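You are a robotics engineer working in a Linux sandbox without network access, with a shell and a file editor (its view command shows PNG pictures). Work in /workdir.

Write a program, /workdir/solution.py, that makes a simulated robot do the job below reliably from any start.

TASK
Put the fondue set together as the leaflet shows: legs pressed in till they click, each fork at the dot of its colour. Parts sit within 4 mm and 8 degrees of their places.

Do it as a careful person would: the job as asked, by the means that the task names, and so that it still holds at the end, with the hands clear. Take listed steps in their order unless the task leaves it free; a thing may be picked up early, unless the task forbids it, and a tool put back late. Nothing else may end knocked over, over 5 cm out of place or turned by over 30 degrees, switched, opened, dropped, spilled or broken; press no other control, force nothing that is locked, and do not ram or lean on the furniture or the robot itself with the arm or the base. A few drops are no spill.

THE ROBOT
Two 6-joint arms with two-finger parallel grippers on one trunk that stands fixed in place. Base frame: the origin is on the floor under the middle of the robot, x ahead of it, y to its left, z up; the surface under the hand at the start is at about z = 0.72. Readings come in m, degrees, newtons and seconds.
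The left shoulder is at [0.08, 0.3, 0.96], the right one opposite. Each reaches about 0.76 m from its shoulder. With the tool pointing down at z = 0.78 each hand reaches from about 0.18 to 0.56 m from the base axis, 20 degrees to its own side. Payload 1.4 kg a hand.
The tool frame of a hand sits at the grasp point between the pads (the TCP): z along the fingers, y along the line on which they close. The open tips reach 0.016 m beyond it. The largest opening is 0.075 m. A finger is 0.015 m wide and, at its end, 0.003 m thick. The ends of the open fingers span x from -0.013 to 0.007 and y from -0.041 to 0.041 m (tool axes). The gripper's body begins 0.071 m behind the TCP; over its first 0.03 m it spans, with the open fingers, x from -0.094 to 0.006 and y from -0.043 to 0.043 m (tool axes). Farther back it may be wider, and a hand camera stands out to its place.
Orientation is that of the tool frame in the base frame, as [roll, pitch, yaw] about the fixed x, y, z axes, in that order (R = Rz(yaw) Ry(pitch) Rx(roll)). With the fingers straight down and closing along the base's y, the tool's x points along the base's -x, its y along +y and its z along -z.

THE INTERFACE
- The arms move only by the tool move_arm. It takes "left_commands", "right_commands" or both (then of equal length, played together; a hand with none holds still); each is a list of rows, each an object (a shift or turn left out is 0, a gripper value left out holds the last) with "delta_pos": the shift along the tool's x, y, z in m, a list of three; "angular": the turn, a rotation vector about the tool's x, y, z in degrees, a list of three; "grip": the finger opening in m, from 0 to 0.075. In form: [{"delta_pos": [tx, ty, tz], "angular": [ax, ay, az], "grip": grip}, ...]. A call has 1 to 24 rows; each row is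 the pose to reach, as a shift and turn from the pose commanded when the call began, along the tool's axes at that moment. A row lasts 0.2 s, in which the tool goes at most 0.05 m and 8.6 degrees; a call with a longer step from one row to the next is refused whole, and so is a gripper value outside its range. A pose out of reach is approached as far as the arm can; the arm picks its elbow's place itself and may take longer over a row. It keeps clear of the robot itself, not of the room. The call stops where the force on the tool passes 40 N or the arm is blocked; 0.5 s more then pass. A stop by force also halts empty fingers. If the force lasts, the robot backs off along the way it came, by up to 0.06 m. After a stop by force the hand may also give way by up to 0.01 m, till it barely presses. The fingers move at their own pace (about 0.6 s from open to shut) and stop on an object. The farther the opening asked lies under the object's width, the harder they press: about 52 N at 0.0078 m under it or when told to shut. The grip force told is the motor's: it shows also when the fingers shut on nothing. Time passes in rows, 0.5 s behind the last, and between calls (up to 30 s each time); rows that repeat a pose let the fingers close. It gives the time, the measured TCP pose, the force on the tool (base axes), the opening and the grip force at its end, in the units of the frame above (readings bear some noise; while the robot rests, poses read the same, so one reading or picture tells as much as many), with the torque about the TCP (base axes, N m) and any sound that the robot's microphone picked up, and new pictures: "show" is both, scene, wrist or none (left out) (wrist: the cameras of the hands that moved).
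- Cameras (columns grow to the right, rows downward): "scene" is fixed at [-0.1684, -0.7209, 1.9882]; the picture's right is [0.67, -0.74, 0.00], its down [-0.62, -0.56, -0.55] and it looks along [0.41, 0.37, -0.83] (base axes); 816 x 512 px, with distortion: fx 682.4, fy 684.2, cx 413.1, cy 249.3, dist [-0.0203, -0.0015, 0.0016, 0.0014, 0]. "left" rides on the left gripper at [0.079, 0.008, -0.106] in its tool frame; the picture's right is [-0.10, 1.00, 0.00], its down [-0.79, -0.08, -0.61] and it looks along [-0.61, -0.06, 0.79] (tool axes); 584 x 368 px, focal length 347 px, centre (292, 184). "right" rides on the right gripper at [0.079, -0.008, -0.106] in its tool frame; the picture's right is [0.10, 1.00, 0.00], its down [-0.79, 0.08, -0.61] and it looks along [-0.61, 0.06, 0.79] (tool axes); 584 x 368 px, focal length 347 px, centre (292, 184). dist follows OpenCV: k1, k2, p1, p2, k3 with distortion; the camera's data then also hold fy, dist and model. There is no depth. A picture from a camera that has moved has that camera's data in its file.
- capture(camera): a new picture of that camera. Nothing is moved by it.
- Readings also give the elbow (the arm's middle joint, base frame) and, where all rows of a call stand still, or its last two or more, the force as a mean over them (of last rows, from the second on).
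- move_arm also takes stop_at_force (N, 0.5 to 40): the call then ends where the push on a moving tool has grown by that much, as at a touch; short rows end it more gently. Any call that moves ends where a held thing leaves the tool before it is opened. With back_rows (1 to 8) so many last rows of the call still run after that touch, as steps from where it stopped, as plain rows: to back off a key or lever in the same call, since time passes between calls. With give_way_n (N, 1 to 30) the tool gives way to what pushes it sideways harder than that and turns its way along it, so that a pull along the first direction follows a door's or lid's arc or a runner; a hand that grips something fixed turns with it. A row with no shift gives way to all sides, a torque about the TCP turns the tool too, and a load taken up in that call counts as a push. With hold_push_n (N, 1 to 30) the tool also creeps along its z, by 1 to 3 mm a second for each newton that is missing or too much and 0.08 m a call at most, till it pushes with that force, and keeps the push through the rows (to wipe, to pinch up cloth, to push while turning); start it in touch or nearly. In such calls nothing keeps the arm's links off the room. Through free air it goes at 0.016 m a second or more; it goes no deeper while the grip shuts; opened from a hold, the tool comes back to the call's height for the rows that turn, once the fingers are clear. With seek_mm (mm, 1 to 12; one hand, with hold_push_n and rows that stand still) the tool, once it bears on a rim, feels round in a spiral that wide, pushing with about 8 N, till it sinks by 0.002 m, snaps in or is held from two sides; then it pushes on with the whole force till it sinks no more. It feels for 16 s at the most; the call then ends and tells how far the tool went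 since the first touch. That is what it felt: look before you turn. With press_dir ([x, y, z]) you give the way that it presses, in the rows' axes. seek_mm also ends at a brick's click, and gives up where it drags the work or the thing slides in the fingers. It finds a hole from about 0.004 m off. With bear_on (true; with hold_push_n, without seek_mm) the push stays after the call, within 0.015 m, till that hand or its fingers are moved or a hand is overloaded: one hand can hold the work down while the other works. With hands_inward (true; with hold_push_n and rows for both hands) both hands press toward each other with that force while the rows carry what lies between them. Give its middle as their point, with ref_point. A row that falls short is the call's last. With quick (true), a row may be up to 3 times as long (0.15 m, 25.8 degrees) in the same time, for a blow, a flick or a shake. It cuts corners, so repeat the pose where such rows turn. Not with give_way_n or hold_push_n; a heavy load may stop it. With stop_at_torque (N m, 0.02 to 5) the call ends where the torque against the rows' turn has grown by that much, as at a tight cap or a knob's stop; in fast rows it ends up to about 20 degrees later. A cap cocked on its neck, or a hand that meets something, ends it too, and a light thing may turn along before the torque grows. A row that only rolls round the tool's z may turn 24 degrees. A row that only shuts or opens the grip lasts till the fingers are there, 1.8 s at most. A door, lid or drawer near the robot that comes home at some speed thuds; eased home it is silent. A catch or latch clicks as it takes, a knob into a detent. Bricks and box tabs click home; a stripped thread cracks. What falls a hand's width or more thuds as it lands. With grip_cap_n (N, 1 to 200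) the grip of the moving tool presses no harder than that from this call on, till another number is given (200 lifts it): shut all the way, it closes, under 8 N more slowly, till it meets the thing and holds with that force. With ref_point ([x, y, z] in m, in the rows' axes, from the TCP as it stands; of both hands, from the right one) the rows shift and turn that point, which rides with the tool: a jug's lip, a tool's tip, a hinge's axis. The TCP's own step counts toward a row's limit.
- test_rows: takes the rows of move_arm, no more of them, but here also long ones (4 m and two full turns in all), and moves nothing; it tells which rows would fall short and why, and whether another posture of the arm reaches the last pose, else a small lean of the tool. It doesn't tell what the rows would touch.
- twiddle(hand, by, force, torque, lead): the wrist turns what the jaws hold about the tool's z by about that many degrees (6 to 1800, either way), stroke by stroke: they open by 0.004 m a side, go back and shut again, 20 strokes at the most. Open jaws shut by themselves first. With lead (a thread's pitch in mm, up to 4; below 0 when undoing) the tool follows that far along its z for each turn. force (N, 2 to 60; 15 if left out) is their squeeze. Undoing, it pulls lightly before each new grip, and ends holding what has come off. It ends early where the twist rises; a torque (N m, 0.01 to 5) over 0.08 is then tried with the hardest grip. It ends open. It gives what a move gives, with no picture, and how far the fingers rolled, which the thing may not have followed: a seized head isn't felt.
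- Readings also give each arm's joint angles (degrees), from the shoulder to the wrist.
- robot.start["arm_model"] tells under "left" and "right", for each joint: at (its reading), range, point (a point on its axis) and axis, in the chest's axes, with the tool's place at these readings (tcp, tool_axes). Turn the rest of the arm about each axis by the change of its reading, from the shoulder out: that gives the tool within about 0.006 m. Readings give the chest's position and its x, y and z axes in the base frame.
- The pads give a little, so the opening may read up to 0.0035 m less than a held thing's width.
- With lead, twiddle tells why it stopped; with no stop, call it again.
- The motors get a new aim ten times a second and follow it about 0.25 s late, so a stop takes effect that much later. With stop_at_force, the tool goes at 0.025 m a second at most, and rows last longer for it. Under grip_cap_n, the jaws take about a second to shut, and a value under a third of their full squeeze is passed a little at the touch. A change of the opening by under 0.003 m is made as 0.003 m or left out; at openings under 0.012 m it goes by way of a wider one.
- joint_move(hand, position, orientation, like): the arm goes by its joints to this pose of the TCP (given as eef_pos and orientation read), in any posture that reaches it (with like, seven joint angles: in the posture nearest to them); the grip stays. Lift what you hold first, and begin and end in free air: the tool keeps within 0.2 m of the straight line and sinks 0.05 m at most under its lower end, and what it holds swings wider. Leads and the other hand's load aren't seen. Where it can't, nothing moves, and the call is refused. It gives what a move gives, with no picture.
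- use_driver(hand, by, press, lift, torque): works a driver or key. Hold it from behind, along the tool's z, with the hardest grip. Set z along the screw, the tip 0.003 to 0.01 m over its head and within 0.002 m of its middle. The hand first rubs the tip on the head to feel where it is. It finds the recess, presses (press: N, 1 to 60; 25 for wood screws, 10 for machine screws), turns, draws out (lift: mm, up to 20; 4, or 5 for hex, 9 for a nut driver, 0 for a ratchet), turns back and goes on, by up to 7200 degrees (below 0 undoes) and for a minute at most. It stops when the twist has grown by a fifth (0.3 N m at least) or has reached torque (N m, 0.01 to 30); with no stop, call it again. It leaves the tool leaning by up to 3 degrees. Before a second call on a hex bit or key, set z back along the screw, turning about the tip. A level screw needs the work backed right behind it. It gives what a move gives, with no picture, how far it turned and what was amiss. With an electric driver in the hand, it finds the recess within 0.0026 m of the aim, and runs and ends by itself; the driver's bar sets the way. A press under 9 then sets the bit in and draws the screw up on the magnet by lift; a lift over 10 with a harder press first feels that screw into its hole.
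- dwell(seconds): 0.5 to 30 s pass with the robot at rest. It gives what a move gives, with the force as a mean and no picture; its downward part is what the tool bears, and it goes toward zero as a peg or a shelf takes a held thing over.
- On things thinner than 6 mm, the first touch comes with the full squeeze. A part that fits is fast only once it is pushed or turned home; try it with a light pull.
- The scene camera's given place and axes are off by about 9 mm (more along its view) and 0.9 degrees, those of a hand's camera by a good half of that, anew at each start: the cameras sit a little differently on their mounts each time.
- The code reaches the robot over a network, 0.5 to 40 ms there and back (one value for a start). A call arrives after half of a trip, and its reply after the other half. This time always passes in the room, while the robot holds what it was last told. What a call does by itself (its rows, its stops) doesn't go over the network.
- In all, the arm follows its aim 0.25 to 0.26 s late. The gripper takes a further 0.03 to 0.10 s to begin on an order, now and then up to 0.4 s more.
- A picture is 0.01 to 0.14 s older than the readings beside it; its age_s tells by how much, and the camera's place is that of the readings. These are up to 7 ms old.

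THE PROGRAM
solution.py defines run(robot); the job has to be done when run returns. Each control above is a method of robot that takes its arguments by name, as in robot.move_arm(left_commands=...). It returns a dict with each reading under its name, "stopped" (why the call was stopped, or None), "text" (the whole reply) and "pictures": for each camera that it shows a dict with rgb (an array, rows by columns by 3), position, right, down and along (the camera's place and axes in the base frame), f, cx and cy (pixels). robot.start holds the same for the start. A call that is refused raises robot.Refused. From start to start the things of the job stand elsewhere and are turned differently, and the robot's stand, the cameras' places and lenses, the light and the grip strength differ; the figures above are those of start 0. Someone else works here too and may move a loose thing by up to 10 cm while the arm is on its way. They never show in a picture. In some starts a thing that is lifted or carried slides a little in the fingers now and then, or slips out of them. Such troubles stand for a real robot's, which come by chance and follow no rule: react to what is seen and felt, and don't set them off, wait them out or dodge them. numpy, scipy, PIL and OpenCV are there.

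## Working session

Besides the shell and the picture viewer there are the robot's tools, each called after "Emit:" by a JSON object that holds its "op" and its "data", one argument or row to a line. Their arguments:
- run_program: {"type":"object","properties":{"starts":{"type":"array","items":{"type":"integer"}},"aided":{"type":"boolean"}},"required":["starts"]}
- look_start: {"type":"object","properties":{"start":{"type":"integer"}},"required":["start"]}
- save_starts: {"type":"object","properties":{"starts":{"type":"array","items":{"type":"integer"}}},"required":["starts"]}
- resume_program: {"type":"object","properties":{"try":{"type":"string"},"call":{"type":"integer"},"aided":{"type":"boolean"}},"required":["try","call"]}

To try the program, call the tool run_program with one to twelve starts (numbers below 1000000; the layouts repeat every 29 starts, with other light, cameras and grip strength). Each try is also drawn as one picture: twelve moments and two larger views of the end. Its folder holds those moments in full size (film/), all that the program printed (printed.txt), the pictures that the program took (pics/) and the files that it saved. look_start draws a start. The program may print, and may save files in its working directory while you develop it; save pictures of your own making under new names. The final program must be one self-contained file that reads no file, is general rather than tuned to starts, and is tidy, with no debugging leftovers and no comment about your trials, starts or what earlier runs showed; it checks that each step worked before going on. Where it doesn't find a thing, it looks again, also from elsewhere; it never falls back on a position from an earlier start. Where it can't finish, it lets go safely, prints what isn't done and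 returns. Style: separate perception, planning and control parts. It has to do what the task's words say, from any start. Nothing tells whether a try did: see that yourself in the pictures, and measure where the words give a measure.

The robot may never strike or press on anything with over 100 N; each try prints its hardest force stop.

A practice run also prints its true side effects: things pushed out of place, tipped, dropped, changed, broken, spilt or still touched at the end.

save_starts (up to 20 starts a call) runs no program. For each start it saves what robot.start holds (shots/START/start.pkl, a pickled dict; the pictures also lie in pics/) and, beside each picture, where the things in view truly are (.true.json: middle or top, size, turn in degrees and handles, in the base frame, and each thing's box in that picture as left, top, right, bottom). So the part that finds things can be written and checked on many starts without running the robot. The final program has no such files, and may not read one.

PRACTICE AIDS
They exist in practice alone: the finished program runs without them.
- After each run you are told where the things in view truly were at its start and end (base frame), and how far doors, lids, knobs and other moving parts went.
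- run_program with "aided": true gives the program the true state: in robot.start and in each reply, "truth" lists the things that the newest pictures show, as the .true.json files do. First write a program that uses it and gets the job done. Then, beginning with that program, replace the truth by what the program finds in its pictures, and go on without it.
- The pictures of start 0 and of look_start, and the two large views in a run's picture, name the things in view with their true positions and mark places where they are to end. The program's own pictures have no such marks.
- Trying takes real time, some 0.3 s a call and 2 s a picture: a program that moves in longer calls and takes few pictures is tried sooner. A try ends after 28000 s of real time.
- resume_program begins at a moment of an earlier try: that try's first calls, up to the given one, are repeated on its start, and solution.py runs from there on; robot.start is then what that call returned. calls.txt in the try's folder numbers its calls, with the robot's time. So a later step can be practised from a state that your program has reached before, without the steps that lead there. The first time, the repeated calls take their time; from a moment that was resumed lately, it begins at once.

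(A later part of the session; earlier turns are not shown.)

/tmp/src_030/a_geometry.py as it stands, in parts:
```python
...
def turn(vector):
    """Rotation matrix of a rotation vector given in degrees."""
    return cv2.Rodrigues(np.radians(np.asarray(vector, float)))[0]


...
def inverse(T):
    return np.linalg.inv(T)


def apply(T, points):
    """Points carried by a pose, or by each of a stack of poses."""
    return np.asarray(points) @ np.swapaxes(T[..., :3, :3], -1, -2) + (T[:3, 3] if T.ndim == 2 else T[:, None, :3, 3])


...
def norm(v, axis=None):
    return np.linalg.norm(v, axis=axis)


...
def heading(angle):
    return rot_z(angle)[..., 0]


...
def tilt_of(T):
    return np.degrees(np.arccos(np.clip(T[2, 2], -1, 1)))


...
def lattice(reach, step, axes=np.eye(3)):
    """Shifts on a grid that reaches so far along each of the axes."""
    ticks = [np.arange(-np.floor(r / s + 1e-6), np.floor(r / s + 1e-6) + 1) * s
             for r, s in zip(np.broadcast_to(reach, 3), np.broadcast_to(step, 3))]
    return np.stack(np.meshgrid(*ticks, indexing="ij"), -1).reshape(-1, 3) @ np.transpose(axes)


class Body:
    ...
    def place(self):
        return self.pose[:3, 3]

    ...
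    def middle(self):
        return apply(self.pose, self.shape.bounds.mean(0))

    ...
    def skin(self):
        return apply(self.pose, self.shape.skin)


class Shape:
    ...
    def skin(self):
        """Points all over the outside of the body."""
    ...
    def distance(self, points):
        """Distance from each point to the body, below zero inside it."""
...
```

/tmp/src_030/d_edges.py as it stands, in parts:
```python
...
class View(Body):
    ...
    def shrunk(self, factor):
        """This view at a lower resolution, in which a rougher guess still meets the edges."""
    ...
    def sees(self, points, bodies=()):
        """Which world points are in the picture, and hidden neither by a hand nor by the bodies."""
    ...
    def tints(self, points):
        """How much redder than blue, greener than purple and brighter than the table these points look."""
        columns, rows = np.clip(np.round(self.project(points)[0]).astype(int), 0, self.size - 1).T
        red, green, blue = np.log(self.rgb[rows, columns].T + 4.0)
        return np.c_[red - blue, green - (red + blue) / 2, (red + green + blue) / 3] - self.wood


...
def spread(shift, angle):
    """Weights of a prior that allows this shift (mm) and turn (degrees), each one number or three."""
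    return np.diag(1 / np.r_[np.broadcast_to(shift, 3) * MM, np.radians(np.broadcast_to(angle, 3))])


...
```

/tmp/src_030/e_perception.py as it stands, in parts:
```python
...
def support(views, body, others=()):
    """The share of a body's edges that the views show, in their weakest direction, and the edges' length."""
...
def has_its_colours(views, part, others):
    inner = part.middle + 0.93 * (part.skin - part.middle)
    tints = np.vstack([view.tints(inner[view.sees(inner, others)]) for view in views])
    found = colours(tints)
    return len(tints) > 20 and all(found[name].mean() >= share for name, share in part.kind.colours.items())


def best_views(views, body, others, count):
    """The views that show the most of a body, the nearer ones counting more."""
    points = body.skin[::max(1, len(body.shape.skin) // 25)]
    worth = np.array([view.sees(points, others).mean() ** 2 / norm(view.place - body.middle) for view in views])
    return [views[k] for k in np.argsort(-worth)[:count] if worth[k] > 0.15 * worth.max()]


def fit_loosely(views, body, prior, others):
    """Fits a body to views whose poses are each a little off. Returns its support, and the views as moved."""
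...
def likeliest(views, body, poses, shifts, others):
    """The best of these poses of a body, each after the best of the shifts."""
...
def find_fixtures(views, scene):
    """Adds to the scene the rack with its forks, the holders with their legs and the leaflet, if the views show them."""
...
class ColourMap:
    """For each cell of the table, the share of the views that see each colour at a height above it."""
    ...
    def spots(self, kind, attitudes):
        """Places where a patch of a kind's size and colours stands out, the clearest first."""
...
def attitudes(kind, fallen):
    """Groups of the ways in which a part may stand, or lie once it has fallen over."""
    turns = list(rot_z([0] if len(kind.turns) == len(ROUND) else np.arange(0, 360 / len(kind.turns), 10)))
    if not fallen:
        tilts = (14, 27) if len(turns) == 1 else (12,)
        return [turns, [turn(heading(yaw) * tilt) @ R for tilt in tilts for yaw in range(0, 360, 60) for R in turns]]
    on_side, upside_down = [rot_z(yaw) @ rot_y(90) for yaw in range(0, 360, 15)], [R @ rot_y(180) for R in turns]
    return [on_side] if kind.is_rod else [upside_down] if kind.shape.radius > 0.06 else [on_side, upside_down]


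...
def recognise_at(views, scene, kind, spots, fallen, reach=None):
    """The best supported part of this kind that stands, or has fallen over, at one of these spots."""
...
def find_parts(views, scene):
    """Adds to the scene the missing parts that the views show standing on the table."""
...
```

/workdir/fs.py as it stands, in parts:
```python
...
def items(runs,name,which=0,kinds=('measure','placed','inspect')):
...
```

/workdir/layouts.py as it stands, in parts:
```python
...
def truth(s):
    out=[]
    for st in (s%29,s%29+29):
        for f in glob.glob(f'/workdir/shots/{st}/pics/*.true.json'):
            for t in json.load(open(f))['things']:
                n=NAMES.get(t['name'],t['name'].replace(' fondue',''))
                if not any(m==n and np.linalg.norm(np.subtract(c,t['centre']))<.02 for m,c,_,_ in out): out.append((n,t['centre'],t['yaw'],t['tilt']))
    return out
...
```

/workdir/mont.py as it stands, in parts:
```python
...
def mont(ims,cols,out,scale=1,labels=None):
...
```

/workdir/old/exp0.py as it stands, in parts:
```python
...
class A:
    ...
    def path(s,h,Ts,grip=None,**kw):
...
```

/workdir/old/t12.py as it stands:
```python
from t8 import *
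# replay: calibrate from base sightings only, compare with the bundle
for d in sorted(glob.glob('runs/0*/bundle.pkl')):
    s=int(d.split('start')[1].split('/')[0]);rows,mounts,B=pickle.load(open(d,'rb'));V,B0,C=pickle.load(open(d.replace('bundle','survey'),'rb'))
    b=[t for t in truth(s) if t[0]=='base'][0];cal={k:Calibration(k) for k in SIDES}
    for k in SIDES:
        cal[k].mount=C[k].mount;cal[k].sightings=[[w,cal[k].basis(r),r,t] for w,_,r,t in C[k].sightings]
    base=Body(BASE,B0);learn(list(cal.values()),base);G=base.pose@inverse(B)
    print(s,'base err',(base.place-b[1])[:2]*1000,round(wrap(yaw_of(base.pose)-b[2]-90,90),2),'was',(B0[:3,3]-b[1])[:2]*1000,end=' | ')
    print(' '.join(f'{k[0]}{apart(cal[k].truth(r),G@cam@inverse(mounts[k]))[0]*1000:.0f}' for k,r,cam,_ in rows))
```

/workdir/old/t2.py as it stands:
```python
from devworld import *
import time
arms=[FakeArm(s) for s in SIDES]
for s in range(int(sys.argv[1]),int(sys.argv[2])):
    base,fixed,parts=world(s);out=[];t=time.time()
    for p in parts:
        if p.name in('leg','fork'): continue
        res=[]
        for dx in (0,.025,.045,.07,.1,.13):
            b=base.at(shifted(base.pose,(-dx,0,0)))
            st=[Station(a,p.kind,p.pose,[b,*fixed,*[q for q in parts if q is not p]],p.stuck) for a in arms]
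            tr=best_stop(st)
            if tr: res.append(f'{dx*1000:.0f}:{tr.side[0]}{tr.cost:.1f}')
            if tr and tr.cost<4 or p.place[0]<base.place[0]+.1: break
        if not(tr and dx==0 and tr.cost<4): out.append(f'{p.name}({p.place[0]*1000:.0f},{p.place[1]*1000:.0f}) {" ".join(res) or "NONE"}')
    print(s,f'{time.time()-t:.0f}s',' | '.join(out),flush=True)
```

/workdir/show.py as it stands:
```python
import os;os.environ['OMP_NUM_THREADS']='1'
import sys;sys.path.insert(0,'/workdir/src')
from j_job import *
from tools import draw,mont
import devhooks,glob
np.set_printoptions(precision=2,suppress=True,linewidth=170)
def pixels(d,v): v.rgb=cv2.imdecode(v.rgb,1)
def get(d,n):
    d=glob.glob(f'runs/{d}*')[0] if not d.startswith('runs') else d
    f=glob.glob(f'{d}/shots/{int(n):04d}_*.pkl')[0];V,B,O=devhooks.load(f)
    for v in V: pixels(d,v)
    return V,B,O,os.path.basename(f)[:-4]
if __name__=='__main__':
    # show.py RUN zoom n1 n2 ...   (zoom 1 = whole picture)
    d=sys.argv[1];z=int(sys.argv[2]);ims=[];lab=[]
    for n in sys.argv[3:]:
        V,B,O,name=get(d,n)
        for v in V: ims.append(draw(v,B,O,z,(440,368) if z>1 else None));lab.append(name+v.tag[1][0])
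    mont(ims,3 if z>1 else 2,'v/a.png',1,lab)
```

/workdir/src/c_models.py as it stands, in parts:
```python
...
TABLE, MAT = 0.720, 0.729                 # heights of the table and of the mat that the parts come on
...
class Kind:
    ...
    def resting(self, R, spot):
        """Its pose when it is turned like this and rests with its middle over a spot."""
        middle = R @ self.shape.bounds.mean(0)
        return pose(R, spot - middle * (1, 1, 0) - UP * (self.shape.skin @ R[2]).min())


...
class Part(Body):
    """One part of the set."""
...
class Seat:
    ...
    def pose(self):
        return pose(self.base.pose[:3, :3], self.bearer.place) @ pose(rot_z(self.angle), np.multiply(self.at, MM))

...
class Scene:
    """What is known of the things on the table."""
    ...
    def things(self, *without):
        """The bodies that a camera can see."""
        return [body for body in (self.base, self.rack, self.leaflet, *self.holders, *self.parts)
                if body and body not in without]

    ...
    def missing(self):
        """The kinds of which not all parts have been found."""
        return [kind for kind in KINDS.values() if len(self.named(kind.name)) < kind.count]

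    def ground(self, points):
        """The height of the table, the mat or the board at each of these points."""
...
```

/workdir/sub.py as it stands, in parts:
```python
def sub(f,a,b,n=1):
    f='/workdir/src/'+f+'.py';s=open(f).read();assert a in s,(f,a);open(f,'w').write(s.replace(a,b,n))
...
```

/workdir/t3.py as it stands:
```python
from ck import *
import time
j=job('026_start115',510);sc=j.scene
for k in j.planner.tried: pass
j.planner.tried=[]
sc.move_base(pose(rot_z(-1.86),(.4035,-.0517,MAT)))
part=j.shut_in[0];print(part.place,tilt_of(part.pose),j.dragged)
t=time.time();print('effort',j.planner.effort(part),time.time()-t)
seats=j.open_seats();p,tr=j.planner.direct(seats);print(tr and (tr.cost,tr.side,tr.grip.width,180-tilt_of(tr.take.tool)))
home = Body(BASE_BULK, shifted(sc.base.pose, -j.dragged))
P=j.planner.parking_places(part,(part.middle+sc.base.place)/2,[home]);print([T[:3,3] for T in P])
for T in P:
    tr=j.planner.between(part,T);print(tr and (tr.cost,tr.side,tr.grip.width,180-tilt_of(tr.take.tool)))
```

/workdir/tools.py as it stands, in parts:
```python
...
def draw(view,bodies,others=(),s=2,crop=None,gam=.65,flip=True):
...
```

View /workdir/v/a.png

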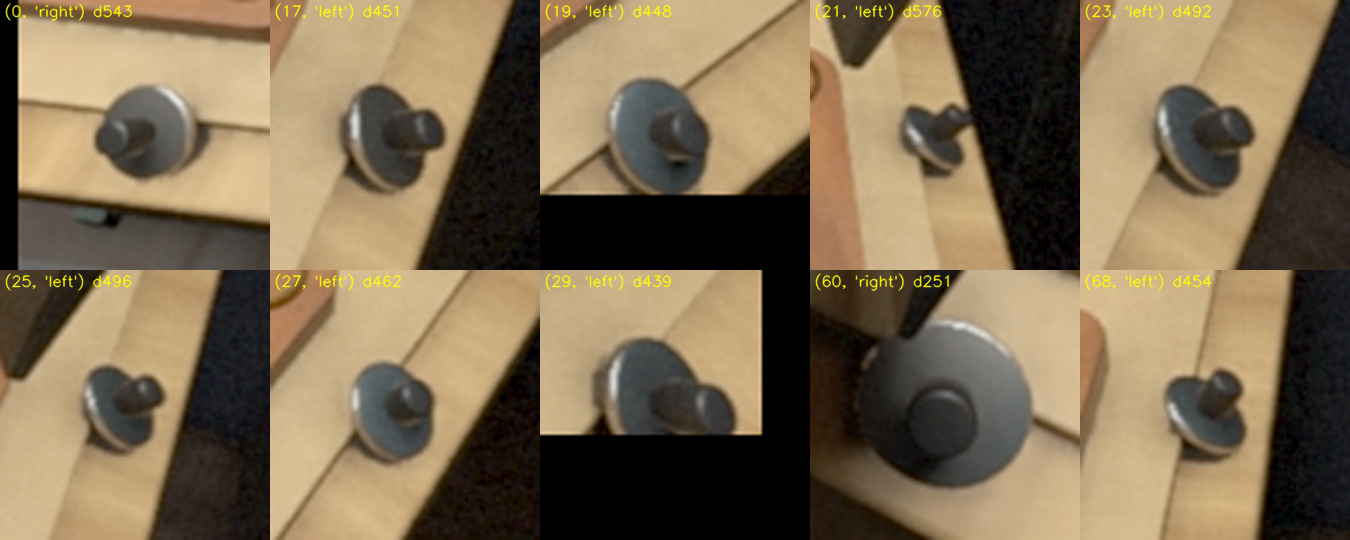

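```bash
cd /workdir; cat > t19.py <<'E'
from show import *
V,B,O,name=get('031_start119',71)
sc=Scene()
for b in B:
    if b.name in('base','rack','leaflet'): setattr(sc,b.name,b)
    elif b.name=='holder': sc.holders.append(b)
    else: sc.parts.append(b)
k=KINDS['snuffer'];cm=ColourMap(V,sc,.012);p=np.array((.243,-.205,.737))
print(cm.spots(k,attitudes(k,False)[0])[:10])
i=np.unravel_index(norm(cm.cells[...,:2]-p[:2],axis=2).argmin(),cm.cells.shape[:2])
for n in('grey','blue','black'): print(n,'\n',cm.shares[n][i[0]-5:i[0]+6,i[1]-5:i[1]+6])
s,part=recognise_at(V,sc,k,[np.r_[p[:2],TABLE]],False);print(s,part and (part.place,tilt_of(part.pose)))
for v in V:
    if v.sees(p[None],B)[0]: print(v.tag,np.median(v.tints(p+lattice((.012,.012,0),.004)),0))
E
python3 t19.py; ls t1*.py t2.py t3.py; cat t12.py | head -30
```

```text
[[ 0.4   0.12  0.73]
 [ 0.25 -0.2   0.72]
 [ 0.47  0.13  0.73]
 [ 0.53 -0.38  0.73]
 [ 0.8  -0.17  0.72]
 [ 0.86 -0.17  0.72]
 [ 0.47 -0.42  0.73]
 [ 0.69  0.15  0.72]
 [ 0.53 -0.48  0.73]
 [ 0.75 -0.17  0.72]]
grey 
 [[0.   0.   0.   0.   0.   0.   0.   0.   0.   0.   0.  ]
 [0.   0.   0.06 0.   0.   0.   0.   0.   0.   0.   0.  ]
 [0.   0.05 0.12 0.48 0.38 0.41 0.5  0.45 0.11 0.11 0.  ]
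 [0.   0.12 0.72 0.69 0.54 0.31 0.82 0.76 0.45 0.11 0.  ]
 [0.   0.22 0.93 0.89 0.63 0.28 0.88 0.98 0.92 0.19 0.  ]
 [0.   0.35 0.85 0.89 0.91 0.76 0.98 0.89 0.85 0.   0.  ]
 [0.   0.33 0.98 0.98 0.98 0.98 0.98 0.92 0.56 0.   0.  ]
 [0.   0.16 0.83 0.98 0.89 0.89 0.9  0.8  0.21 0.   0.  ]
 [0.   0.   0.   0.06 0.68 0.9  0.93 0.56 0.07 0.   0.  ]
 [0.   0.   0.   0.   0.   0.   0.   0.   0.   0.   0.  ]
 [0.   0.   0.   0.   0.   0.   0.   0.   0.   0.   0.  ]]
blue 
 [[0.   0.   0.   0.   0.   0.   0.   0.   0.   0.   0.  ]
 [0.   0.   0.   0.   0.   0.   0.   0.   0.   0.   0.  ]
 [0.   0.   0.   0.   0.   0.   0.   0.   0.   0.   0.  ]
 [0.   0.   0.   0.   0.   0.   0.   0.   0.   0.   0.  ]
 [0.   0.   0.   0.   0.   0.   0.   0.   0.   0.   0.  ]
 [0.   0.   0.   0.   0.   0.   0.   0.09 0.   0.   0.  ]
 [0.   0.   0.   0.   0.   0.   0.   0.   0.   0.   0.  ]
 [0.   0.   0.09 0.   0.09 0.09 0.08 0.   0.   0.   0.  ]
 [0.   0.   0.   0.   0.   0.08 0.   0.   0.   0.   0.  ]
 [0.   0.   0.   0.   0.   0.   0.   0.   0.   0.   0.  ]
 [0.   0.   0.   0.   0.   0.   0.   0.   0.   0.   0.  ]]
black 
 [[0.   0.   0.   0.   0.   0.   0.   0.   0.   0.   0.  ]
 [0.06 0.06 0.06 0.06 0.38 0.35 0.41 0.41 0.34 0.41 0.41]
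 [0.05 0.05 0.29 0.62 0.48 0.57 0.68 0.55 0.55 0.45 0.34]
 [0.2  0.44 0.81 0.98 0.98 0.98 0.98 0.98 0.86 0.84 0.55]
 [0.08 0.35 0.98 0.98 0.98 0.98 0.98 0.98 0.98 0.82 0.64]
 [0.07 0.52 0.98 0.9  0.98 0.98 0.98 0.98 0.98 0.56 0.81]
 [0.4  0.89 0.91 0.98 0.98 0.98 0.98 0.92 0.77 0.79 0.81]
 [0.05 0.55 0.64 0.64 0.59 0.59 0.67 0.32 0.56 0.67 0.39]
 [0.   0.   0.   0.09 0.64 0.61 0.19 0.06 0.31 0.26 0.24]
 [0.   0.   0.   0.   0.   0.   0.   0.07 0.07 0.   0.24]
 [0.   0.   0.   0.   0.   0.   0.   0.   0.   0.   0.  ]]
0.0 None
(0, 'right') [-0.42 -0.07 -1.19]
(17, 'left') [-0.4  -0.06 -1.5 ]
(19, 'left') [-0.62 -0.05 -1.33]
(21, 'left') [-0.33 -0.06 -1.51]
(23, 'left') [-0.52 -0.06 -1.52]
(25, 'left') [-0.42 -0.06 -1.41]
(27, 'left') [-0.6  -0.06 -1.17]
(29, 'left') [-0.53 -0.06 -1.49]
(60, 'right') [-0.51 -0.07 -1.66]
(68, 'left') [-0.4  -0.05 -1.53]
t1.py
t10.py
t11.py
t12.py
t13.py
t14.py
t15.py
t16.py
t17.py
t18.py
t19.py
t2.py
t3.py
from show import *
for f in sorted(glob.glob('runs/0[23]*/shots/*_caps.pkl'))[-22:]:
    d=f.split('/')[1];n=os.path.basename(f)[:4]
    V,B,O,_=get(d,n);out=[]
    for k in (-1,0,1):
        b=Body(FULL_RACK,B[0].pose@pose(p=(k*.0361,0,0)));v=copy(V[0]);orient(v,[b],.008);out.append(round(support([v],b)[0],2))
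    print(d,n,out)
```

```bash
cd /workdir; cat >> t19.py <<'E'
import e_perception as E
others=sc.things()
for ways in attitudes(k,False):
    poses=[k.resting(R,np.r_[p[:2],TABLE]) for R in ways]
    part=Part(k,poses[0]);ch=best_views(V,part,others,5);print([v.tag for v in ch])
    reach=0.013+0.17*k.shape.radius
    part.pose=likeliest([v.shrunk(2) for v in ch[:4]],part,poses,lattice((reach,reach,.005),(.003,.003,.005)),others)
    print('scan',part.place,tilt_of(part.pose),part.pose[:3,2])
    share,moved=fit_loosely(ch,part,spread(5,12),others)
    print(share,part.place,tilt_of(part.pose),part.pose[:3,2],[round(support([v],part,others)[0],2) for v in moved],(part.skin[:,2]-sc.ground(part.skin)).min(),has_its_colours(moved,part,others))
mont([draw(v,[part],others,4,(300,300)) for v in moved],5,'v/a.png',1,[str(v.tag) for v in moved])
E
python3 t19.py | tail -6
```

```text
[(60, 'right'), (17, 'left'), (68, 'left'), (27, 'left'), (23, 'left')]
scan [ 0.25 -0.21  0.71] 0.0 [0. 0. 1.]
0.41093626552449825 [ 0.25 -0.21  0.72] 6.062979338322993 [-0.04  0.1   0.99] [0.51, 0.33, 0.43, 0.36, 0.39] -0.010292742250826104 True
[(60, 'right'), (17, 'left'), (68, 'left'), (27, 'left'), (23, 'left')]
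scan [ 0.25 -0.21  0.72] 26.999999999999996 [0.   0.45 0.89]
0.4282956455571486 [ 0.25 -0.21  0.72] 26.32651654047894 [-0.14  0.42  0.9 ] [0.53, 0.43, 0.38, 0.48, 0.3] -0.010794740447898077 True
```

View /workdir/v/a.png

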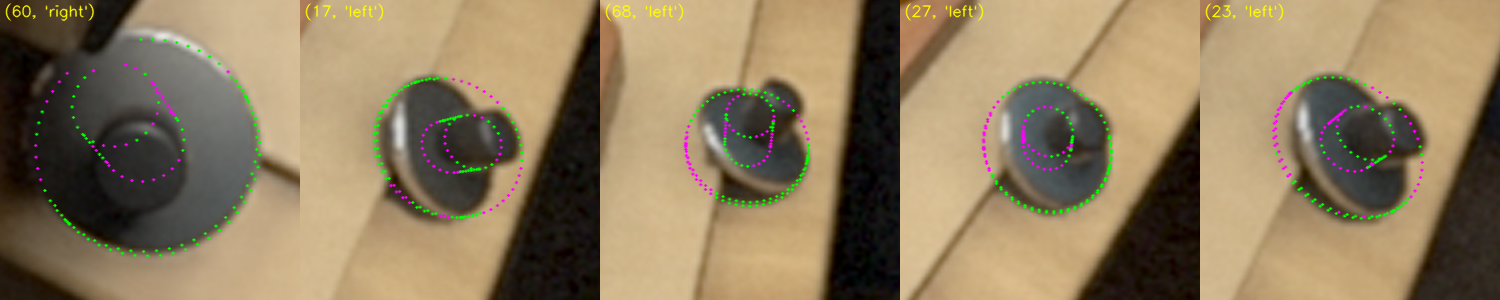

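```bash
cd /workdir; cp -r src /tmp/src_031; cat sub.py; cat layouts.py | head -30; python3 - <<'E'
import sys;sys.path.insert(0,'.')
from sub import *
sub('src/e_perception.py','''        return [turns, [turn(heading(yaw) * tilt) @ R for tilt in tilts for yaw in range(0, 360, 60) for R in turns]]''',
'''        return [turns, *([turn(heading(yaw + more) * tilt) @ R for tilt in tilts for more in (-22, 22) for R in turns]
                         for yaw in range(0, 360, 90))]''')
E
cat > t20.py <<'E'
from show import *
from layouts import truth
import time
for f in sys.argv[1:]:
    d=f.split('/')[1];n=os.path.basename(f)[:4]
    try: V,B,O,_=get(d,n)
    except Exception as e: print(d,e);continue
    sc=Scene()
    sc.base=[b for b in B if b.name=='base'][0]
    import e_perception;e_perception.log=lambda *a:0
    find_fixtures(V,sc);t=time.time();find_parts(V,sc);T=truth(int(d.split('start')[1]));out=[]
    for p in sc.parts:
        if not p.kind.is_rod:
            c=[(norm(np.array(x[1][:2])-(p.middle if p.name!='ring' else p.place)[:2]),x[3]) for x in T if x[0]==p.name]
            e=min(c) if c else (9,0)
            if e[0]>.008 or tilt_of(p.pose)>7: out.append(f'{p.name} e{e[0]*1000:.0f} t{tilt_of(p.pose):.0f}/{e[1]}')
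    print(d,len(V),'missing',[k.name for k in sc.missing()],out,round(time.time()-t),flush=True)
E
ls runs/0[23]*/shots/*_survey.pkl | wc -l; python3 t20.py runs/031_start119/shots/*_survey.pkl
```

```text
def sub(f,a,b,n=1):
    f='/workdir/src/'+f+'.py';s=open(f).read();assert a in s,(f,a);open(f,'w').write(s.replace(a,b,n))
def between(f,a,b,new):
    "replace from marker a up to (not including) marker b (None: end)"
    f='/workdir/src/'+f+'.py';s=open(f).read();i=s.index(a);j=s.index(b,i+1) if b else len(s);open(f,'w').write(s[:i]+new+s[j:])
import json,glob,numpy as np
NAMES={'fondue base':'base','fondue burner':'burner','fuel tin':'tin','burner cover':'cover','flame snuffer':'snuffer','pot ring':'ring','fondue pot':'pot','splash guard':'guard','sauce cup':'cup'}
def truth(s):
    out=[]
    for st in (s%29,s%29+29):
        for f in glob.glob(f'/workdir/shots/{st}/pics/*.true.json'):
            for t in json.load(open(f))['things']:
                n=NAMES.get(t['name'],t['name'].replace(' fondue',''))
                if not any(m==n and np.linalg.norm(np.subtract(c,t['centre']))<.02 for m,c,_,_ in out): out.append((n,t['centre'],t['yaw'],t['tilt']))
    return out
if __name__=='__main__':
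    for s in range(29):
        T=truth(s);f=lambda t:f"{t[1][0]*1000:.0f},{t[1][1]*1000:.0f}"+(f"/{t[3]}" if t[3] else '')
        fk=[t for t in T if t[0]=='orange fork']
        print(s,'rack',f(fk[0]) if fk else '?',' '.join(t[0][:3]+' '+f(t)+(f'@{t[2]+90:.0f}' if t[0] in('base','pot','ring') and t[2]!=-90 else '') for t in sorted(T,key=lambda t:t[0]) if 'fork' not in t[0]))
28
031_start119 32 missing ['burner', 'snuffer'] ['ring e12 t0/0', 'cup e2 t23/23'] 17Traceback (most recent call last):
  File "<stdin>", line 3, in <module>
  File "/workdir/sub.py", line 2, in sub
    f='/workdir/src/'+f+'.py';s=open(f).read();assert a in s,(f,a);open(f,'w').write(s.replace(a,b,n))
                                ~~~~^^^
FileNotFoundError: [Errno 2] No such file or directory: '/workdir/src/src/e_perception.py.py'
```

```bash
cd /workdir; python3 - <<'E'
from sub import *
sub('e_perception','''        return [turns, [turn(heading(yaw) * tilt) @ R for tilt in tilts for yaw in range(0, 360, 60) for R in turns]]''',
'''        return [turns, *([turn(heading(yaw + more) * tilt) @ R for tilt in tilts for more in (-22, 22) for R in turns]
                         for yaw in range(0, 360, 90))]''')
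E
python3 t20.py runs/031_start119/shots/*_survey.pkl; python3 layouts.py | sed -n 4p; sed -n 1,51p src/devhooks.py
```

```text
031_start119 32 missing ['burner'] ['ring e12 t0/0', 'cup e2 t23/23', 'snuffer e1 t32/33'] 20
3 rack 305,-537 bas 435,-110 bur 627,-200/15 cov 682,-43 cup 246,128/23 cup 391,115 cup 467,130 cup 686,150 gua 520,-430 pot 449,346@-89 rin 295,-430@4 snu 243,-205/33 tin 448,-316
import os,pickle,time,io,copy
import numpy as np
STATE={'job':None,'n':0}
def fmt(x):
    if isinstance(x,np.ndarray): return np.array2string(x,precision=1,suppress_small=True,separator=',',floatmode='fixed').replace(' ','')
    if isinstance(x,(float,np.floating)): return f'{x:.2f}'
    return str(x)
def log(*a):
    j=STATE['job']
    if j is None: print(*map(fmt,a));return
    with open('log.txt','a') as f: print(f'[{j.robot.count}]',*map(fmt,a),file=f)
def shapes():
    import c_models as M
    d={'kind:'+n:k for n,k in M.KINDS.items()};d.update({'shape:'+n:k.shape for n,k in M.KINDS.items()})
    d.update({'g:'+n:v for n,v in vars(M).items() if isinstance(v,M.Shape)});return d
def dump(obj,f,robot=None):
    ids={id(v):k for k,v in shapes().items()}
    if robot is not None: ids[id(robot)]='robot'
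    class P(pickle.Pickler):
        def persistent_id(s,o): return ids.get(id(o))
    with open(f,'wb') as h: P(h).dump(obj)
def load(f,robot=None):
    d=shapes();d['robot']=robot
    class U(pickle.Unpickler):
        def persistent_load(s,k): return d[k]
    return U(open(f,'rb')).load()
def shot(name,views,bodies,others=()):
    "keeps what a measurement saw, without the pixels"
    j=STATE['job']
    if j is None: return
    vs=[copy.copy(v) for v in views]
    import cv2
    for v in vs: v.rgb=cv2.imencode('.png',v.rgb)[1];v.kept={}
    os.makedirs('shots',exist_ok=True);STATE['n']+=1
    dump((vs,list(bodies),list(others)),f'shots/{j.robot.count:04d}_{name}.pkl')
def checkpoint(name):
    j=STATE['job']
    if j is None: return
    j.link.reply=j.robot.dwell(seconds=.5);dump((j,j.robot.count),f'ck_{j.robot.count}.pkl',j.robot);log('CHECKPOINT',name,'cpu',round(time.process_time()),'t',round(j.link.reply['t']))
    import devcfg
    if getattr(devcfg,'STOP',None)==name: raise SystemExit
class Counted:
    def __init__(s,robot): s.r=robot;s.count=0;s.start=robot.start;s.Refused=robot.Refused
    def __getattr__(s,n):
        f=getattr(s.r,n)
        def g(*a,**k):
            s.count+=1;r=f(*a,**k)
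            if n!='capture':
                with open('raw.txt','a') as h: print(s.count,n,{x:y for x,y in k.items() if 'commands' not in x},[(x[:1],len(y)) for x,y in k.items() if 'commands' in x],r.get('stopped'),'|',' ; '.join(l for l in r.get('text','').split('\n') if not any(w in l[:40] for w in ('chest','elbow','joints allow','joint angles','wrist_torque','orientation'))),file=h)
            return r
        return g
```

```bash
cd /workdir; cat > t19.py <<'E'
from show import *
d,n,name,p=sys.argv[1],sys.argv[2],sys.argv[3],np.array(eval(sys.argv[4]))
V,B,O,_=get(d,n)
sc=Scene()
for b in B:
    if b.name in('base','rack','leaflet'): setattr(sc,b.name,b)
    elif b.name=='holder': sc.holders.append(b)
    elif b.name!=name: sc.parts.append(b)
    else: print('was',b.place,tilt_of(b.pose))
k=KINDS[name];cm=ColourMap(V,sc,.012)
print(cm.spots(k,attitudes(k,False)[0])[:10,:2].T)
others=sc.things();best=0,None,None
for ways in attitudes(k,False):
    poses=[k.resting(R,np.r_[p[:2],sc.ground([p])]) for R in ways]
    part=Part(k,poses[0]);ch=best_views(V,part,others,5)
    reach=0.013+0.17*k.shape.radius
    part.pose=likeliest([v.shrunk(2) for v in ch[:4]],part,poses,lattice((reach,reach,.005),(.003,.003,.005)),others)
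    share,moved=fit_loosely(ch,part,spread(5,12),others)
    print(round(share,2),part.place*1000,round(tilt_of(part.pose)),[round(support([v],part,others)[0],2) for v in moved],(part.skin[:,2]-sc.ground(part.skin)).min()*1000,has_its_colours(moved,part,others))
    best=max(best,(share,part,moved),key=lambda b:b[0])
mont([draw(v,[best[1]],others,4,(300,300)) for v in best[2]],5,'v/a.png',1,[str(v.tag) for v in best[2]])
E
python3 t19.py 031_start119 71 burner '(.627,-.2,.73)'
```

```text
was [ 0.63 -0.2   0.73] 14.940568655915442
[[ 0.86  0.4   0.81  0.48  0.25  0.5   0.48  0.48  0.52  0.67]
 [-0.17  0.12 -0.17 -0.44 -0.2  -0.38  0.14  0.13 -0.48 -0.21]]
0.67 [ 626.3  -200.39  726.24] 15 [0.64, 0.75, 0.72, 0.65, 0.55] -0.5579548393223055 True
0.65 [ 625.76 -199.86  726.87] 15 [0.62, 0.75, 0.57, 0.55, 0.72] -0.05778863034278103 True
0.66 [ 625.32 -199.3   726.85] 16 [0.64, 0.75, 0.63, 0.56, 0.69] -0.19124567813433302 True
0.66 [ 626.13 -200.72  726.51] 15 [0.63, 0.76, 0.71, 0.64, 0.55] -0.2693618225734218 True
0.56 [ 627.42 -200.7   726.99] 9 [0.51, 0.6, 0.6, 0.61, 0.52] 0.05446619018101284 True
```

View /workdir/v/a.png

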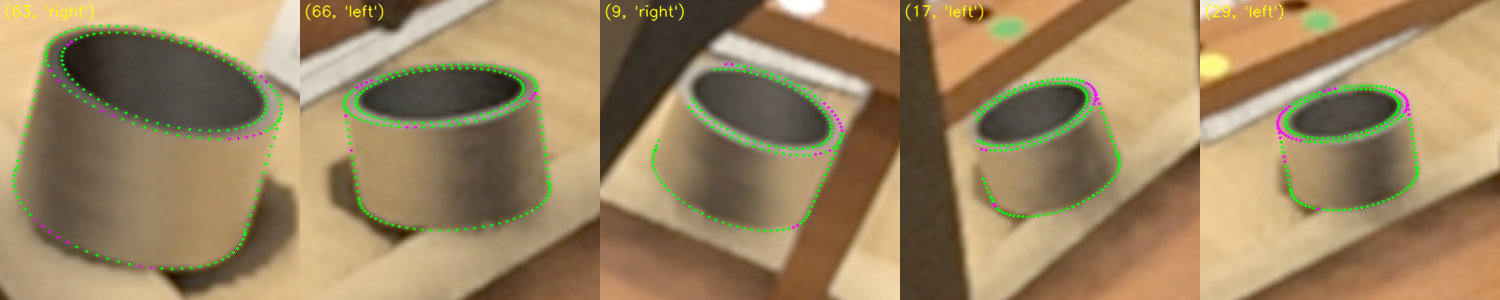

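```bash
cd /workdir; cat > t21.py <<'E'
from show import *
from layouts import truth
import time
HS=(.008,.012,.02,.028)
for f in sys.argv[1:]:
    d=f.split('/')[1];n=os.path.basename(f)[:4]
    try: V,B,O,_=get(d,n)
    except Exception as e: continue
    T=truth(int(d.split('start')[1]));out={}
    sc=Scene()
    for b in B:
        if b.name in('base','rack','leaflet'): setattr(sc,b.name,b)
        elif b.name=='holder': sc.holders.append(b)
        elif b.kind.is_rod: sc.parts.append(b)
    if not sc.rack: continue
    known=[b for b in B if hasattr(b,'kind') and not b.kind.is_rod]
    sc.parts+=[b for b in known if b.name=='pot']
    maps={h:ColourMap(V,sc,h) for h in HS}
    for name in ("guard", "ring", "cover", "tin", "cup", "burner", "snuffer"):
        k=KINDS[name];mine=[b for b in known if b.name==name];r=[]
        for h in HS:
            sp=[s for s in maps[h].spots(k,attitudes(k,False)[0]) if all(norm((s-p.middle)[:2])>.02 and p.shape.distance(apply(inverse(p.pose),[s+UP*.012]))[0]>.01 for p in sc.parts)]
            sp=np.array(sp).reshape(-1,3);w=[]
            for b in mine:
                e=norm((sp-b.middle)[:,:2],axis=1);ok=np.flatnonzero(e<.02)
                w.append((ok[0],e[ok[0]]*1000) if len(ok) else (99,99))
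            if w: r.append(f'{max(x[0] for x in w)}/{max(x[1] for x in w):.0f}')
        out[name]=r;sc.parts+=mine
    print(d[:3]+d[9:],len(V),' | '.join(n[:3]+' '+' '.join(r) for n,r in out.items()),flush=True)
E
ls runs/0[23]*/shots/*_survey.pkl > /tmp/sv.txt; (python3 t21.py $(head -14 /tmp/sv.txt) > s1.txt &  python3 t21.py $(tail -14 /tmp/sv.txt) > s2.txt; wait); cat s1.txt s2.txt
```

```text
02238 24 gua 0/3 0/3 0/5 0/15 | rin 0/1 0/6 99/99 99/99 | cov 0/3 0/5 0/2 0/7 | tin 0/7 0/7 0/7 0/9 | cup 99/99 4/20 4/13 4/6 | bur 0/19 0/19 0/8 0/3 | snu 0/3 0/4 0/9 3/20
02246 24 gua 0/7 0/2 0/5 0/16 | rin 0/2 0/2 0/18 99/99 | cov 0/1 0/1 0/1 0/4 | tin 0/2 0/6 0/17 99/99 | cup 99/99 99/99 3/13 3/5 | bur 99/99 99/99 0/12 0/7 | snu 0/1 0/6 0/13 99/99
02254 24 gua 0/5 0/3 0/9 0/13 | rin 0/2 0/2 0/13 99/99 | cov 0/3 0/3 0/2 0/9 | tin 0/3 0/3 0/14 99/99 | cup 99/99 99/99 3/14 3/6 | bur 99/99 2/19 2/8 2/4 | snu 0/2 0/5 0/12 2/19
02352 24 gua 0/4 0/4 0/8 0/12 | rin 0/5 0/6 0/11 0/14 | cov 0/5 0/4 0/2 0/6 | tin 0/1 0/5 0/12 99/99 | cup 3/13 3/13 3/17 3/9 | bur 99/99 99/99 3/18 7/8 | snu 0/2 0/2 0/9 99/99
02353 24 gua 0/4 0/4 0/8 0/14 | rin 0/2 0/4 0/13 99/99 | cov 0/3 0/3 0/2 0/7 | tin 0/14 0/10 0/7 0/3 | cup 99/99 99/99 3/16 3/12 | bur 99/99 99/99 3/8 6/4 | snu 0/2 0/5 0/12 4/19
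02358 24 gua 0/4 0/5 0/4 0/11 | rin 0/2 0/7 99/99 99/99 | cov 0/4 0/4 0/1 0/6 | tin 0/17 0/17 0/12 0/7 | cup 99/99 99/99 4/15 4/5 | bur 1/18 0/18 0/9 0/3 | snu 0/2 0/6 0/13 99/99
02375 24 gua 0/6 0/2 0/5 0/12 | rin 0/3 0/3 0/17 99/99 | cov 0/1 0/1 0/1 0/5 | tin 0/1 0/6 0/17 99/99 | cup 4/19 4/19 4/13 4/5 | bur 99/99 99/99 0/12 0/7 | snu 0/1 0/7 0/11 99/99
02459 32 gua 0/3 0/3 0/4 0/15 | rin 0/3 0/3 0/10 1/11 | cov 0/5 0/5 0/1 0/5 | tin 0/8 0/8 0/9 0/12 | cup 3/19 3/19 3/13 3/4 | bur 99/99 99/99 1/16 5/11 | snu 1/5 0/1 4/6 5/8
02477 24 gua 0/5 0/1 0/6 0/14 | rin 0/3 0/3 0/13 99/99 | cov 0/6 0/2 0/3 0/5 | tin 1/8 1/8 0/14 0/2 | cup 3/19 99/99 3/12 3/7 | bur 99/99 99/99 99/99 99/99 | snu 0/2 0/6 0/13 99/99
02481 24 gua 0/4 0/1 0/7 0/11 | rin 0/4 0/4 0/12 0/14 | cov 0/2 0/2 0/2 0/6 | tin 0/2 0/3 0/14 99/99 | cup 3/13 3/13 3/16 3/9 | bur 99/99 99/99 3/19 6/9 | snu 0/2 0/6 1/13 7/16
02482 24 gua 0/4 0/3 0/8 0/14 | rin 0/2 0/4 0/12 99/99 | cov 0/3 0/3 0/2 0/7 | tin 0/11 0/8 0/7 0/13 | cup 3/18 99/99 3/17 3/12 | bur 99/99 99/99 99/99 99/99 | snu 0/2 0/6 0/13 2/20
02486 24 gua 0/4 0/3 0/7 0/14 | rin 0/1 0/6 99/99 99/99 | cov 0/4 0/4 0/1 0/6 | tin 0/2 0/6 0/16 99/99 | cup 3/17 3/14 3/20 3/10 | bur 99/99 99/99 0/17 1/7 | snu 0/3 0/8 0/15 99/99
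026106 24 gua 0/5 0/1 0/6 0/13 | rin 0/3 0/3 0/12 99/99 | cov 0/5 0/1 0/1 0/5 | tin 0/3 0/3 0/6 0/6 | cup 3/19 3/15 3/12 3/7 | bur 99/99 99/99 99/99 99/99 | snu 0/1 0/6 1/14 99/99
026110 24 gua 0/4 0/2 0/7 0/11 | rin 0/4 0/4 0/11 0/13 | cov 0/5 0/2 0/2 0/6 | tin 0/2 0/5 0/13 99/99 | cup 3/13 3/13 3/17 3/9 | bur 99/99 99/99 99/99 3/8 | snu 0/2 0/6 1/9 6/20
026111 24 gua 0/4 0/4 0/8 0/15 | rin 0/3 0/5 0/13 99/99 | cov 0/3 0/3 0/3 0/7 | tin 0/8 0/8 0/9 0/11 | cup 99/99 99/99 3/17 3/11 | bur 99/99 99/99 5/7 7/3 | snu 0/1 0/1 0/12 4/19
026115 27 gua 0/5 0/3 0/6 0/11 | rin 0/2 0/6 99/99 99/99 | cov 0/4 0/4 0/1 0/6 | tin 0/2 0/6 0/11 99/99 | cup 3/12 3/12 3/13 3/10 | bur 99/99 99/99 0/18 1/8 | snu 0/4 0/8 0/12 99/99
02688 32 gua 0/3 0/3 0/4 0/15 | rin 0/2 0/7 0/13 99/99 | cov 0/3 0/3 0/2 0/3 | tin 0/8 0/8 0/8 0/13 | cup 3/11 3/7 3/17 3/7 | bur 99/99 99/99 2/15 5/10 | snu 0/6 0/2 1/7 6/12
030117 24 gua 0/5 0/4 0/6 0/13 | rin 0/2 0/7 99/99 99/99 | cov 0/4 0/6 0/2 0/10 | tin 0/8 0/7 0/9 0/17 | cup 99/99 3/19 3/13 3/6 | bur 99/99 99/99 0/15 2/11 | snu 99/99 2/4 99/99 99/99
030118 24 gua 0/6 0/2 0/5 0/12 | rin 0/4 0/4 0/14 99/99 | cov 0/2 0/2 0/3 0/8 | tin 0/2 0/5 0/14 99/99 | cup 99/99 3/20 3/14 3/5 | bur 99/99 99/99 0/18 5/9 | snu 0/3 0/3 0/10 6/18
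030135 24 gua 0/7 0/2 0/5 0/16 | rin 0/3 0/3 99/99 99/99 | cov 0/1 0/1 0/1 0/4 | tin 0/3 0/3 0/11 0/3 | cup 3/19 3/19 3/16 3/7 | bur 99/99 99/99 2/11 5/2 | snu 0/3 0/6 1/13 99/99
030140 24 gua 0/8 0/3 0/8 0/15 | rin 0/2 0/5 0/13 99/99 | cov 0/4 0/4 0/2 0/7 | tin 0/16 0/9 0/9 0/5 | cup 99/99 4/17 3/17 3/8 | bur 99/99 99/99 99/99 99/99 | snu 0/2 0/2 0/13 99/99
030144 24 gua 0/5 0/5 0/6 0/13 | rin 0/1 0/6 0/17 99/99 | cov 0/5 0/5 0/1 0/5 | tin 0/3 0/6 0/16 99/99 | cup 3/17 3/13 3/15 3/6 | bur 99/99 99/99 0/17 3/12 | snu 0/3 0/3 0/14 0/18
031119 32 gua 0/5 0/2 0/6 0/13 | rin 0/2 0/2 0/17 99/99 | cov 0/5 0/5 0/1 0/11 | tin 0/3 0/5 0/15 99/99 | cup 5/16 99/99 3/12 3/3 | bur 99/99 99/99 99/99 99/99 | snu 
031124 24 gua 0/3 0/3 0/4 0/11 | rin 0/1 0/1 0/17 99/99 | cov 0/3 0/3 0/3 0/8 | tin 0/3 0/6 0/16 99/99 | cup 99/99 99/99 3/16 3/6 | bur 99/99 99/99 4/16 6/5 | snu 0/3 0/3 0/13 6/17
031130 24 gua 0/5 0/3 0/6 0/13 | rin 0/3 0/6 0/16 99/99 | cov 0/5 0/1 0/1 0/5 | tin 0/9 0/13 0/8 0/3 | cup 3/19 3/19 3/14 3/5 | bur 99/99 99/99 0/14 1/3 | snu 0/2 0/3 0/11 0/16
031132 24 gua 0/5 0/5 0/2 0/13 | rin 0/1 0/4 0/16 99/99 | cov 0/5 0/2 0/2 0/7 | tin 0/2 0/6 0/11 99/99 | cup 4/18 5/13 4/13 3/8 | bur 0/20 0/20 0/9 0/3 | snu 0/3 0/3 0/14 99/99
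031137 24 gua 0/9 0/3 0/9 0/14 | rin 0/2 0/3 0/18 99/99 | cov 0/3 0/4 0/3 0/8 | tin 0/4 0/4 0/14 99/99 | cup 99/99 99/99 4/14 4/4 | bur 99/99 99/99 0/15 0/5 | snu 0/4 0/3 0/7 0/12
031142 24 gua 0/1 0/1 0/7 0/11 | rin 0/2 0/7 0/18 99/99 | cov 0/6 0/6 0/2 0/5 | tin 0/8 0/8 0/8 0/4 | cup 3/14 3/8 3/11 3/5 | bur 99/99 99/99 0/13 0/2 | snu 0/3 0/6 0/9 99/99
```

```bash
cd /workdir; cat > t21.py <<'E'
from show import *
from layouts import truth
import time
for f in sys.argv[1:]:
    d=f.split('/')[1];n=os.path.basename(f)[:4]
    try: V,B,O,_=get(d,n)
    except Exception as e: continue
    sc=Scene()
    for b in B:
        if b.name in('base','rack','leaflet'): setattr(sc,b.name,b)
        elif b.name=='holder': sc.holders.append(b)
        elif b.name not in('burner',): sc.parts.append(b)
    b=[b for b in B if b.name=='burner'][0];k=KINDS['burner'];r=[]
    m=ColourMap(V,sc,.028)
    for cols in ({'grey':0},{'grey':0,'black':0},{'black':0}):
        k.colours=cols
        sp=[s for s in m.spots(k,attitudes(k,False)[0]) if all(norm((s-p.middle)[:2])>.02 and p.shape.distance(apply(inverse(p.pose),[s+UP*.012]))[0]>.01 for p in sc.parts)]
        e=norm((np.array(sp)-b.middle)[:,:2],axis=1);r.append(f'{e.argmin()}/{e.min()*1000:.0f}')
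    i=np.unravel_index(norm(m.cells[...,:2]-b.middle[:2],axis=2).argmin(),m.cells.shape[:2]);w=np.s_[i[0]-3:i[0]+4,i[1]-3:i[1]+4]
    print(d[:3]+d[9:],(b.place[:2]*1000).round(),r,'grey %.2f black %.2f known %.2f'%(m.shares['grey'][w].mean(),m.shares['black'][w].mean(),m.known[w].mean()),flush=True)
E
(python3 t21.py $(head -14 /tmp/sv.txt) > s1.txt &  python3 t21.py $(tail -14 /tmp/sv.txt) > s2.txt; wait); cat s1.txt s2.txt
```

```text
02238 [ 513. -322.] ['0/3', '0/3', '0/4'] grey 0.95 black 0.73 known 0.98
02246 [ 608. -308.] ['0/7', '0/7', '0/12'] grey 0.85 black 0.76 known 0.97
02254 [697. -38.] ['2/4', '0/4', '0/4'] grey 0.61 black 0.84 known 0.96
02352 [ 678. -258.] ['6/8', '0/13', '0/13'] grey 0.37 black 0.37 known 0.97
02353 [ 690. -282.] ['6/4', '0/8', '0/13'] grey 0.65 black 0.69 known 0.97
02358 [ 512. -311.] ['0/3', '0/3', '0/3'] grey 0.94 black 0.68 known 0.98
02375 [ 608. -308.] ['0/7', '0/7', '0/12'] grey 0.88 black 0.76 known 0.97
02459 [ 591. -230.] ['5/11', '0/11', '0/11'] grey 0.43 black 0.51 known 0.97
02477 [689.  70.] ['5/163', '36/61', '26/43'] grey 0.58 black 0.01 known 0.76
02481 [ 677. -257.] ['6/9', '0/9', '0/16'] grey 0.40 black 0.37 known 0.97
02482 [ 687. -282.] ['5/39', '0/19', '0/10'] grey 0.45 black 0.49 known 0.97
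02486 [ 680. -216.] ['1/7', '0/12', '0/12'] grey 0.60 black 0.57 known 0.98
026106 [688.  70.] ['5/164', '36/59', '23/43'] grey 0.61 black 0.00 known 0.76
026110 [ 678. -258.] ['3/8', '0/13', '0/13'] grey 0.42 black 0.39 known 0.97
026111 [ 690. -283.] ['6/3', '1/12', '0/7'] grey 0.63 black 0.66 known 0.97
026115 [ 678. -215.] ['1/8', '0/8', '0/13'] grey 0.48 black 0.43 known 0.98
02688 [ 593. -232.] ['5/10', '0/5', '0/5'] grey 0.45 black 0.54 known 0.97
030117 [ 592. -231.] ['2/11', '0/11', '0/11'] grey 0.51 black 0.53 known 0.96
030118 [ 623. -115.] ['5/9', '0/3', '0/8'] grey 0.51 black 0.66 known 0.98
030135 [714. -87.] ['5/2', '0/6', '0/6'] grey 0.49 black 0.87 known 0.96
030140 [ 690. -283.] ['5/28', '0/13', '0/13'] grey 0.58 black 0.63 known 0.97
030144 [ 679. -215.] ['3/12', '0/12', '0/13'] grey 0.58 black 0.59 known 0.98
031119 [ 626. -203.] ['4/31', '1/6', '0/4'] grey 0.59 black 0.58 known 0.98
031124 [ 616. -160.] ['6/5', '0/5', '0/5'] grey 0.50 black 0.75 known 0.97
031130 [687. -73.] ['1/3', '0/3', '0/3'] grey 0.70 black 0.85 known 0.95
031132 [ 562. -361.] ['0/3', '0/3', '0/3'] grey 0.90 black 0.67 known 0.98
031137 [ 590. -300.] ['0/5', '0/5', '0/10'] grey 0.90 black 0.76 known 0.98
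031142 [653. -81.] ['0/2', '0/2', '0/2'] grey 0.66 black 0.85 known 0.97
```

```bash
cd /workdir; python3 layouts.py | sed -n 20p; ./lg 026_start106 '====|Trouble|FOUND' 130 | head -12; python3 t19.py 026_start106 $(ls runs/026_start106/shots | grep survey | cut -c1-4) burner '(.688,.07,.73)'
```

```text
19 rack 343,-527 bas 475,-100 bur 714,-87 cov 509,-300 cup 315,102 cup 469,99 cup 561,100 cup 677,68/14 gua 558,-421 pot 419,265@180 rin 344,-414@264 snu 419,-300 tin 436,-587
[48] Trouble there is no way to take the burner
[49] Trouble there is no way to take the burner
[50] Trouble there is no way to take the burner
[51] Trouble there is no way to take the burner
was [0.69 0.07 0.72] 4.807901604079959
[[ 0.32  0.32  0.47  0.42  0.53  0.57  0.56  0.57  0.74  0.56]
 [ 0.1   0.11  0.1  -0.29 -0.38  0.1   0.1   0.1  -0.09 -0.47]]
0.59 [687.78  72.47 720.2 ] 6 [0.52, 0.68, 0.64, 0.54, 0.62] -2.3855280498642495 False
0.51 [681.81  67.78 727.44] 4 [0.48, 0.63, 0.49, 0.49, 0.45] 5.507403823273638 True
0.6 [673.68  62.2  732.07] 10 [0.6, 0.59, 0.68, 0.6, 0.55] 5.930972246362076 True
0.69 [684.78  68.52 721.04] 10 [0.81, 0.6, 0.68, 0.68, 0.74] -3.582727998456492 False
0.59 [690.46  73.13 719.43] 5 [0.61, 0.65, 0.67, 0.49, 0.58] -2.8223908656940244 True
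```

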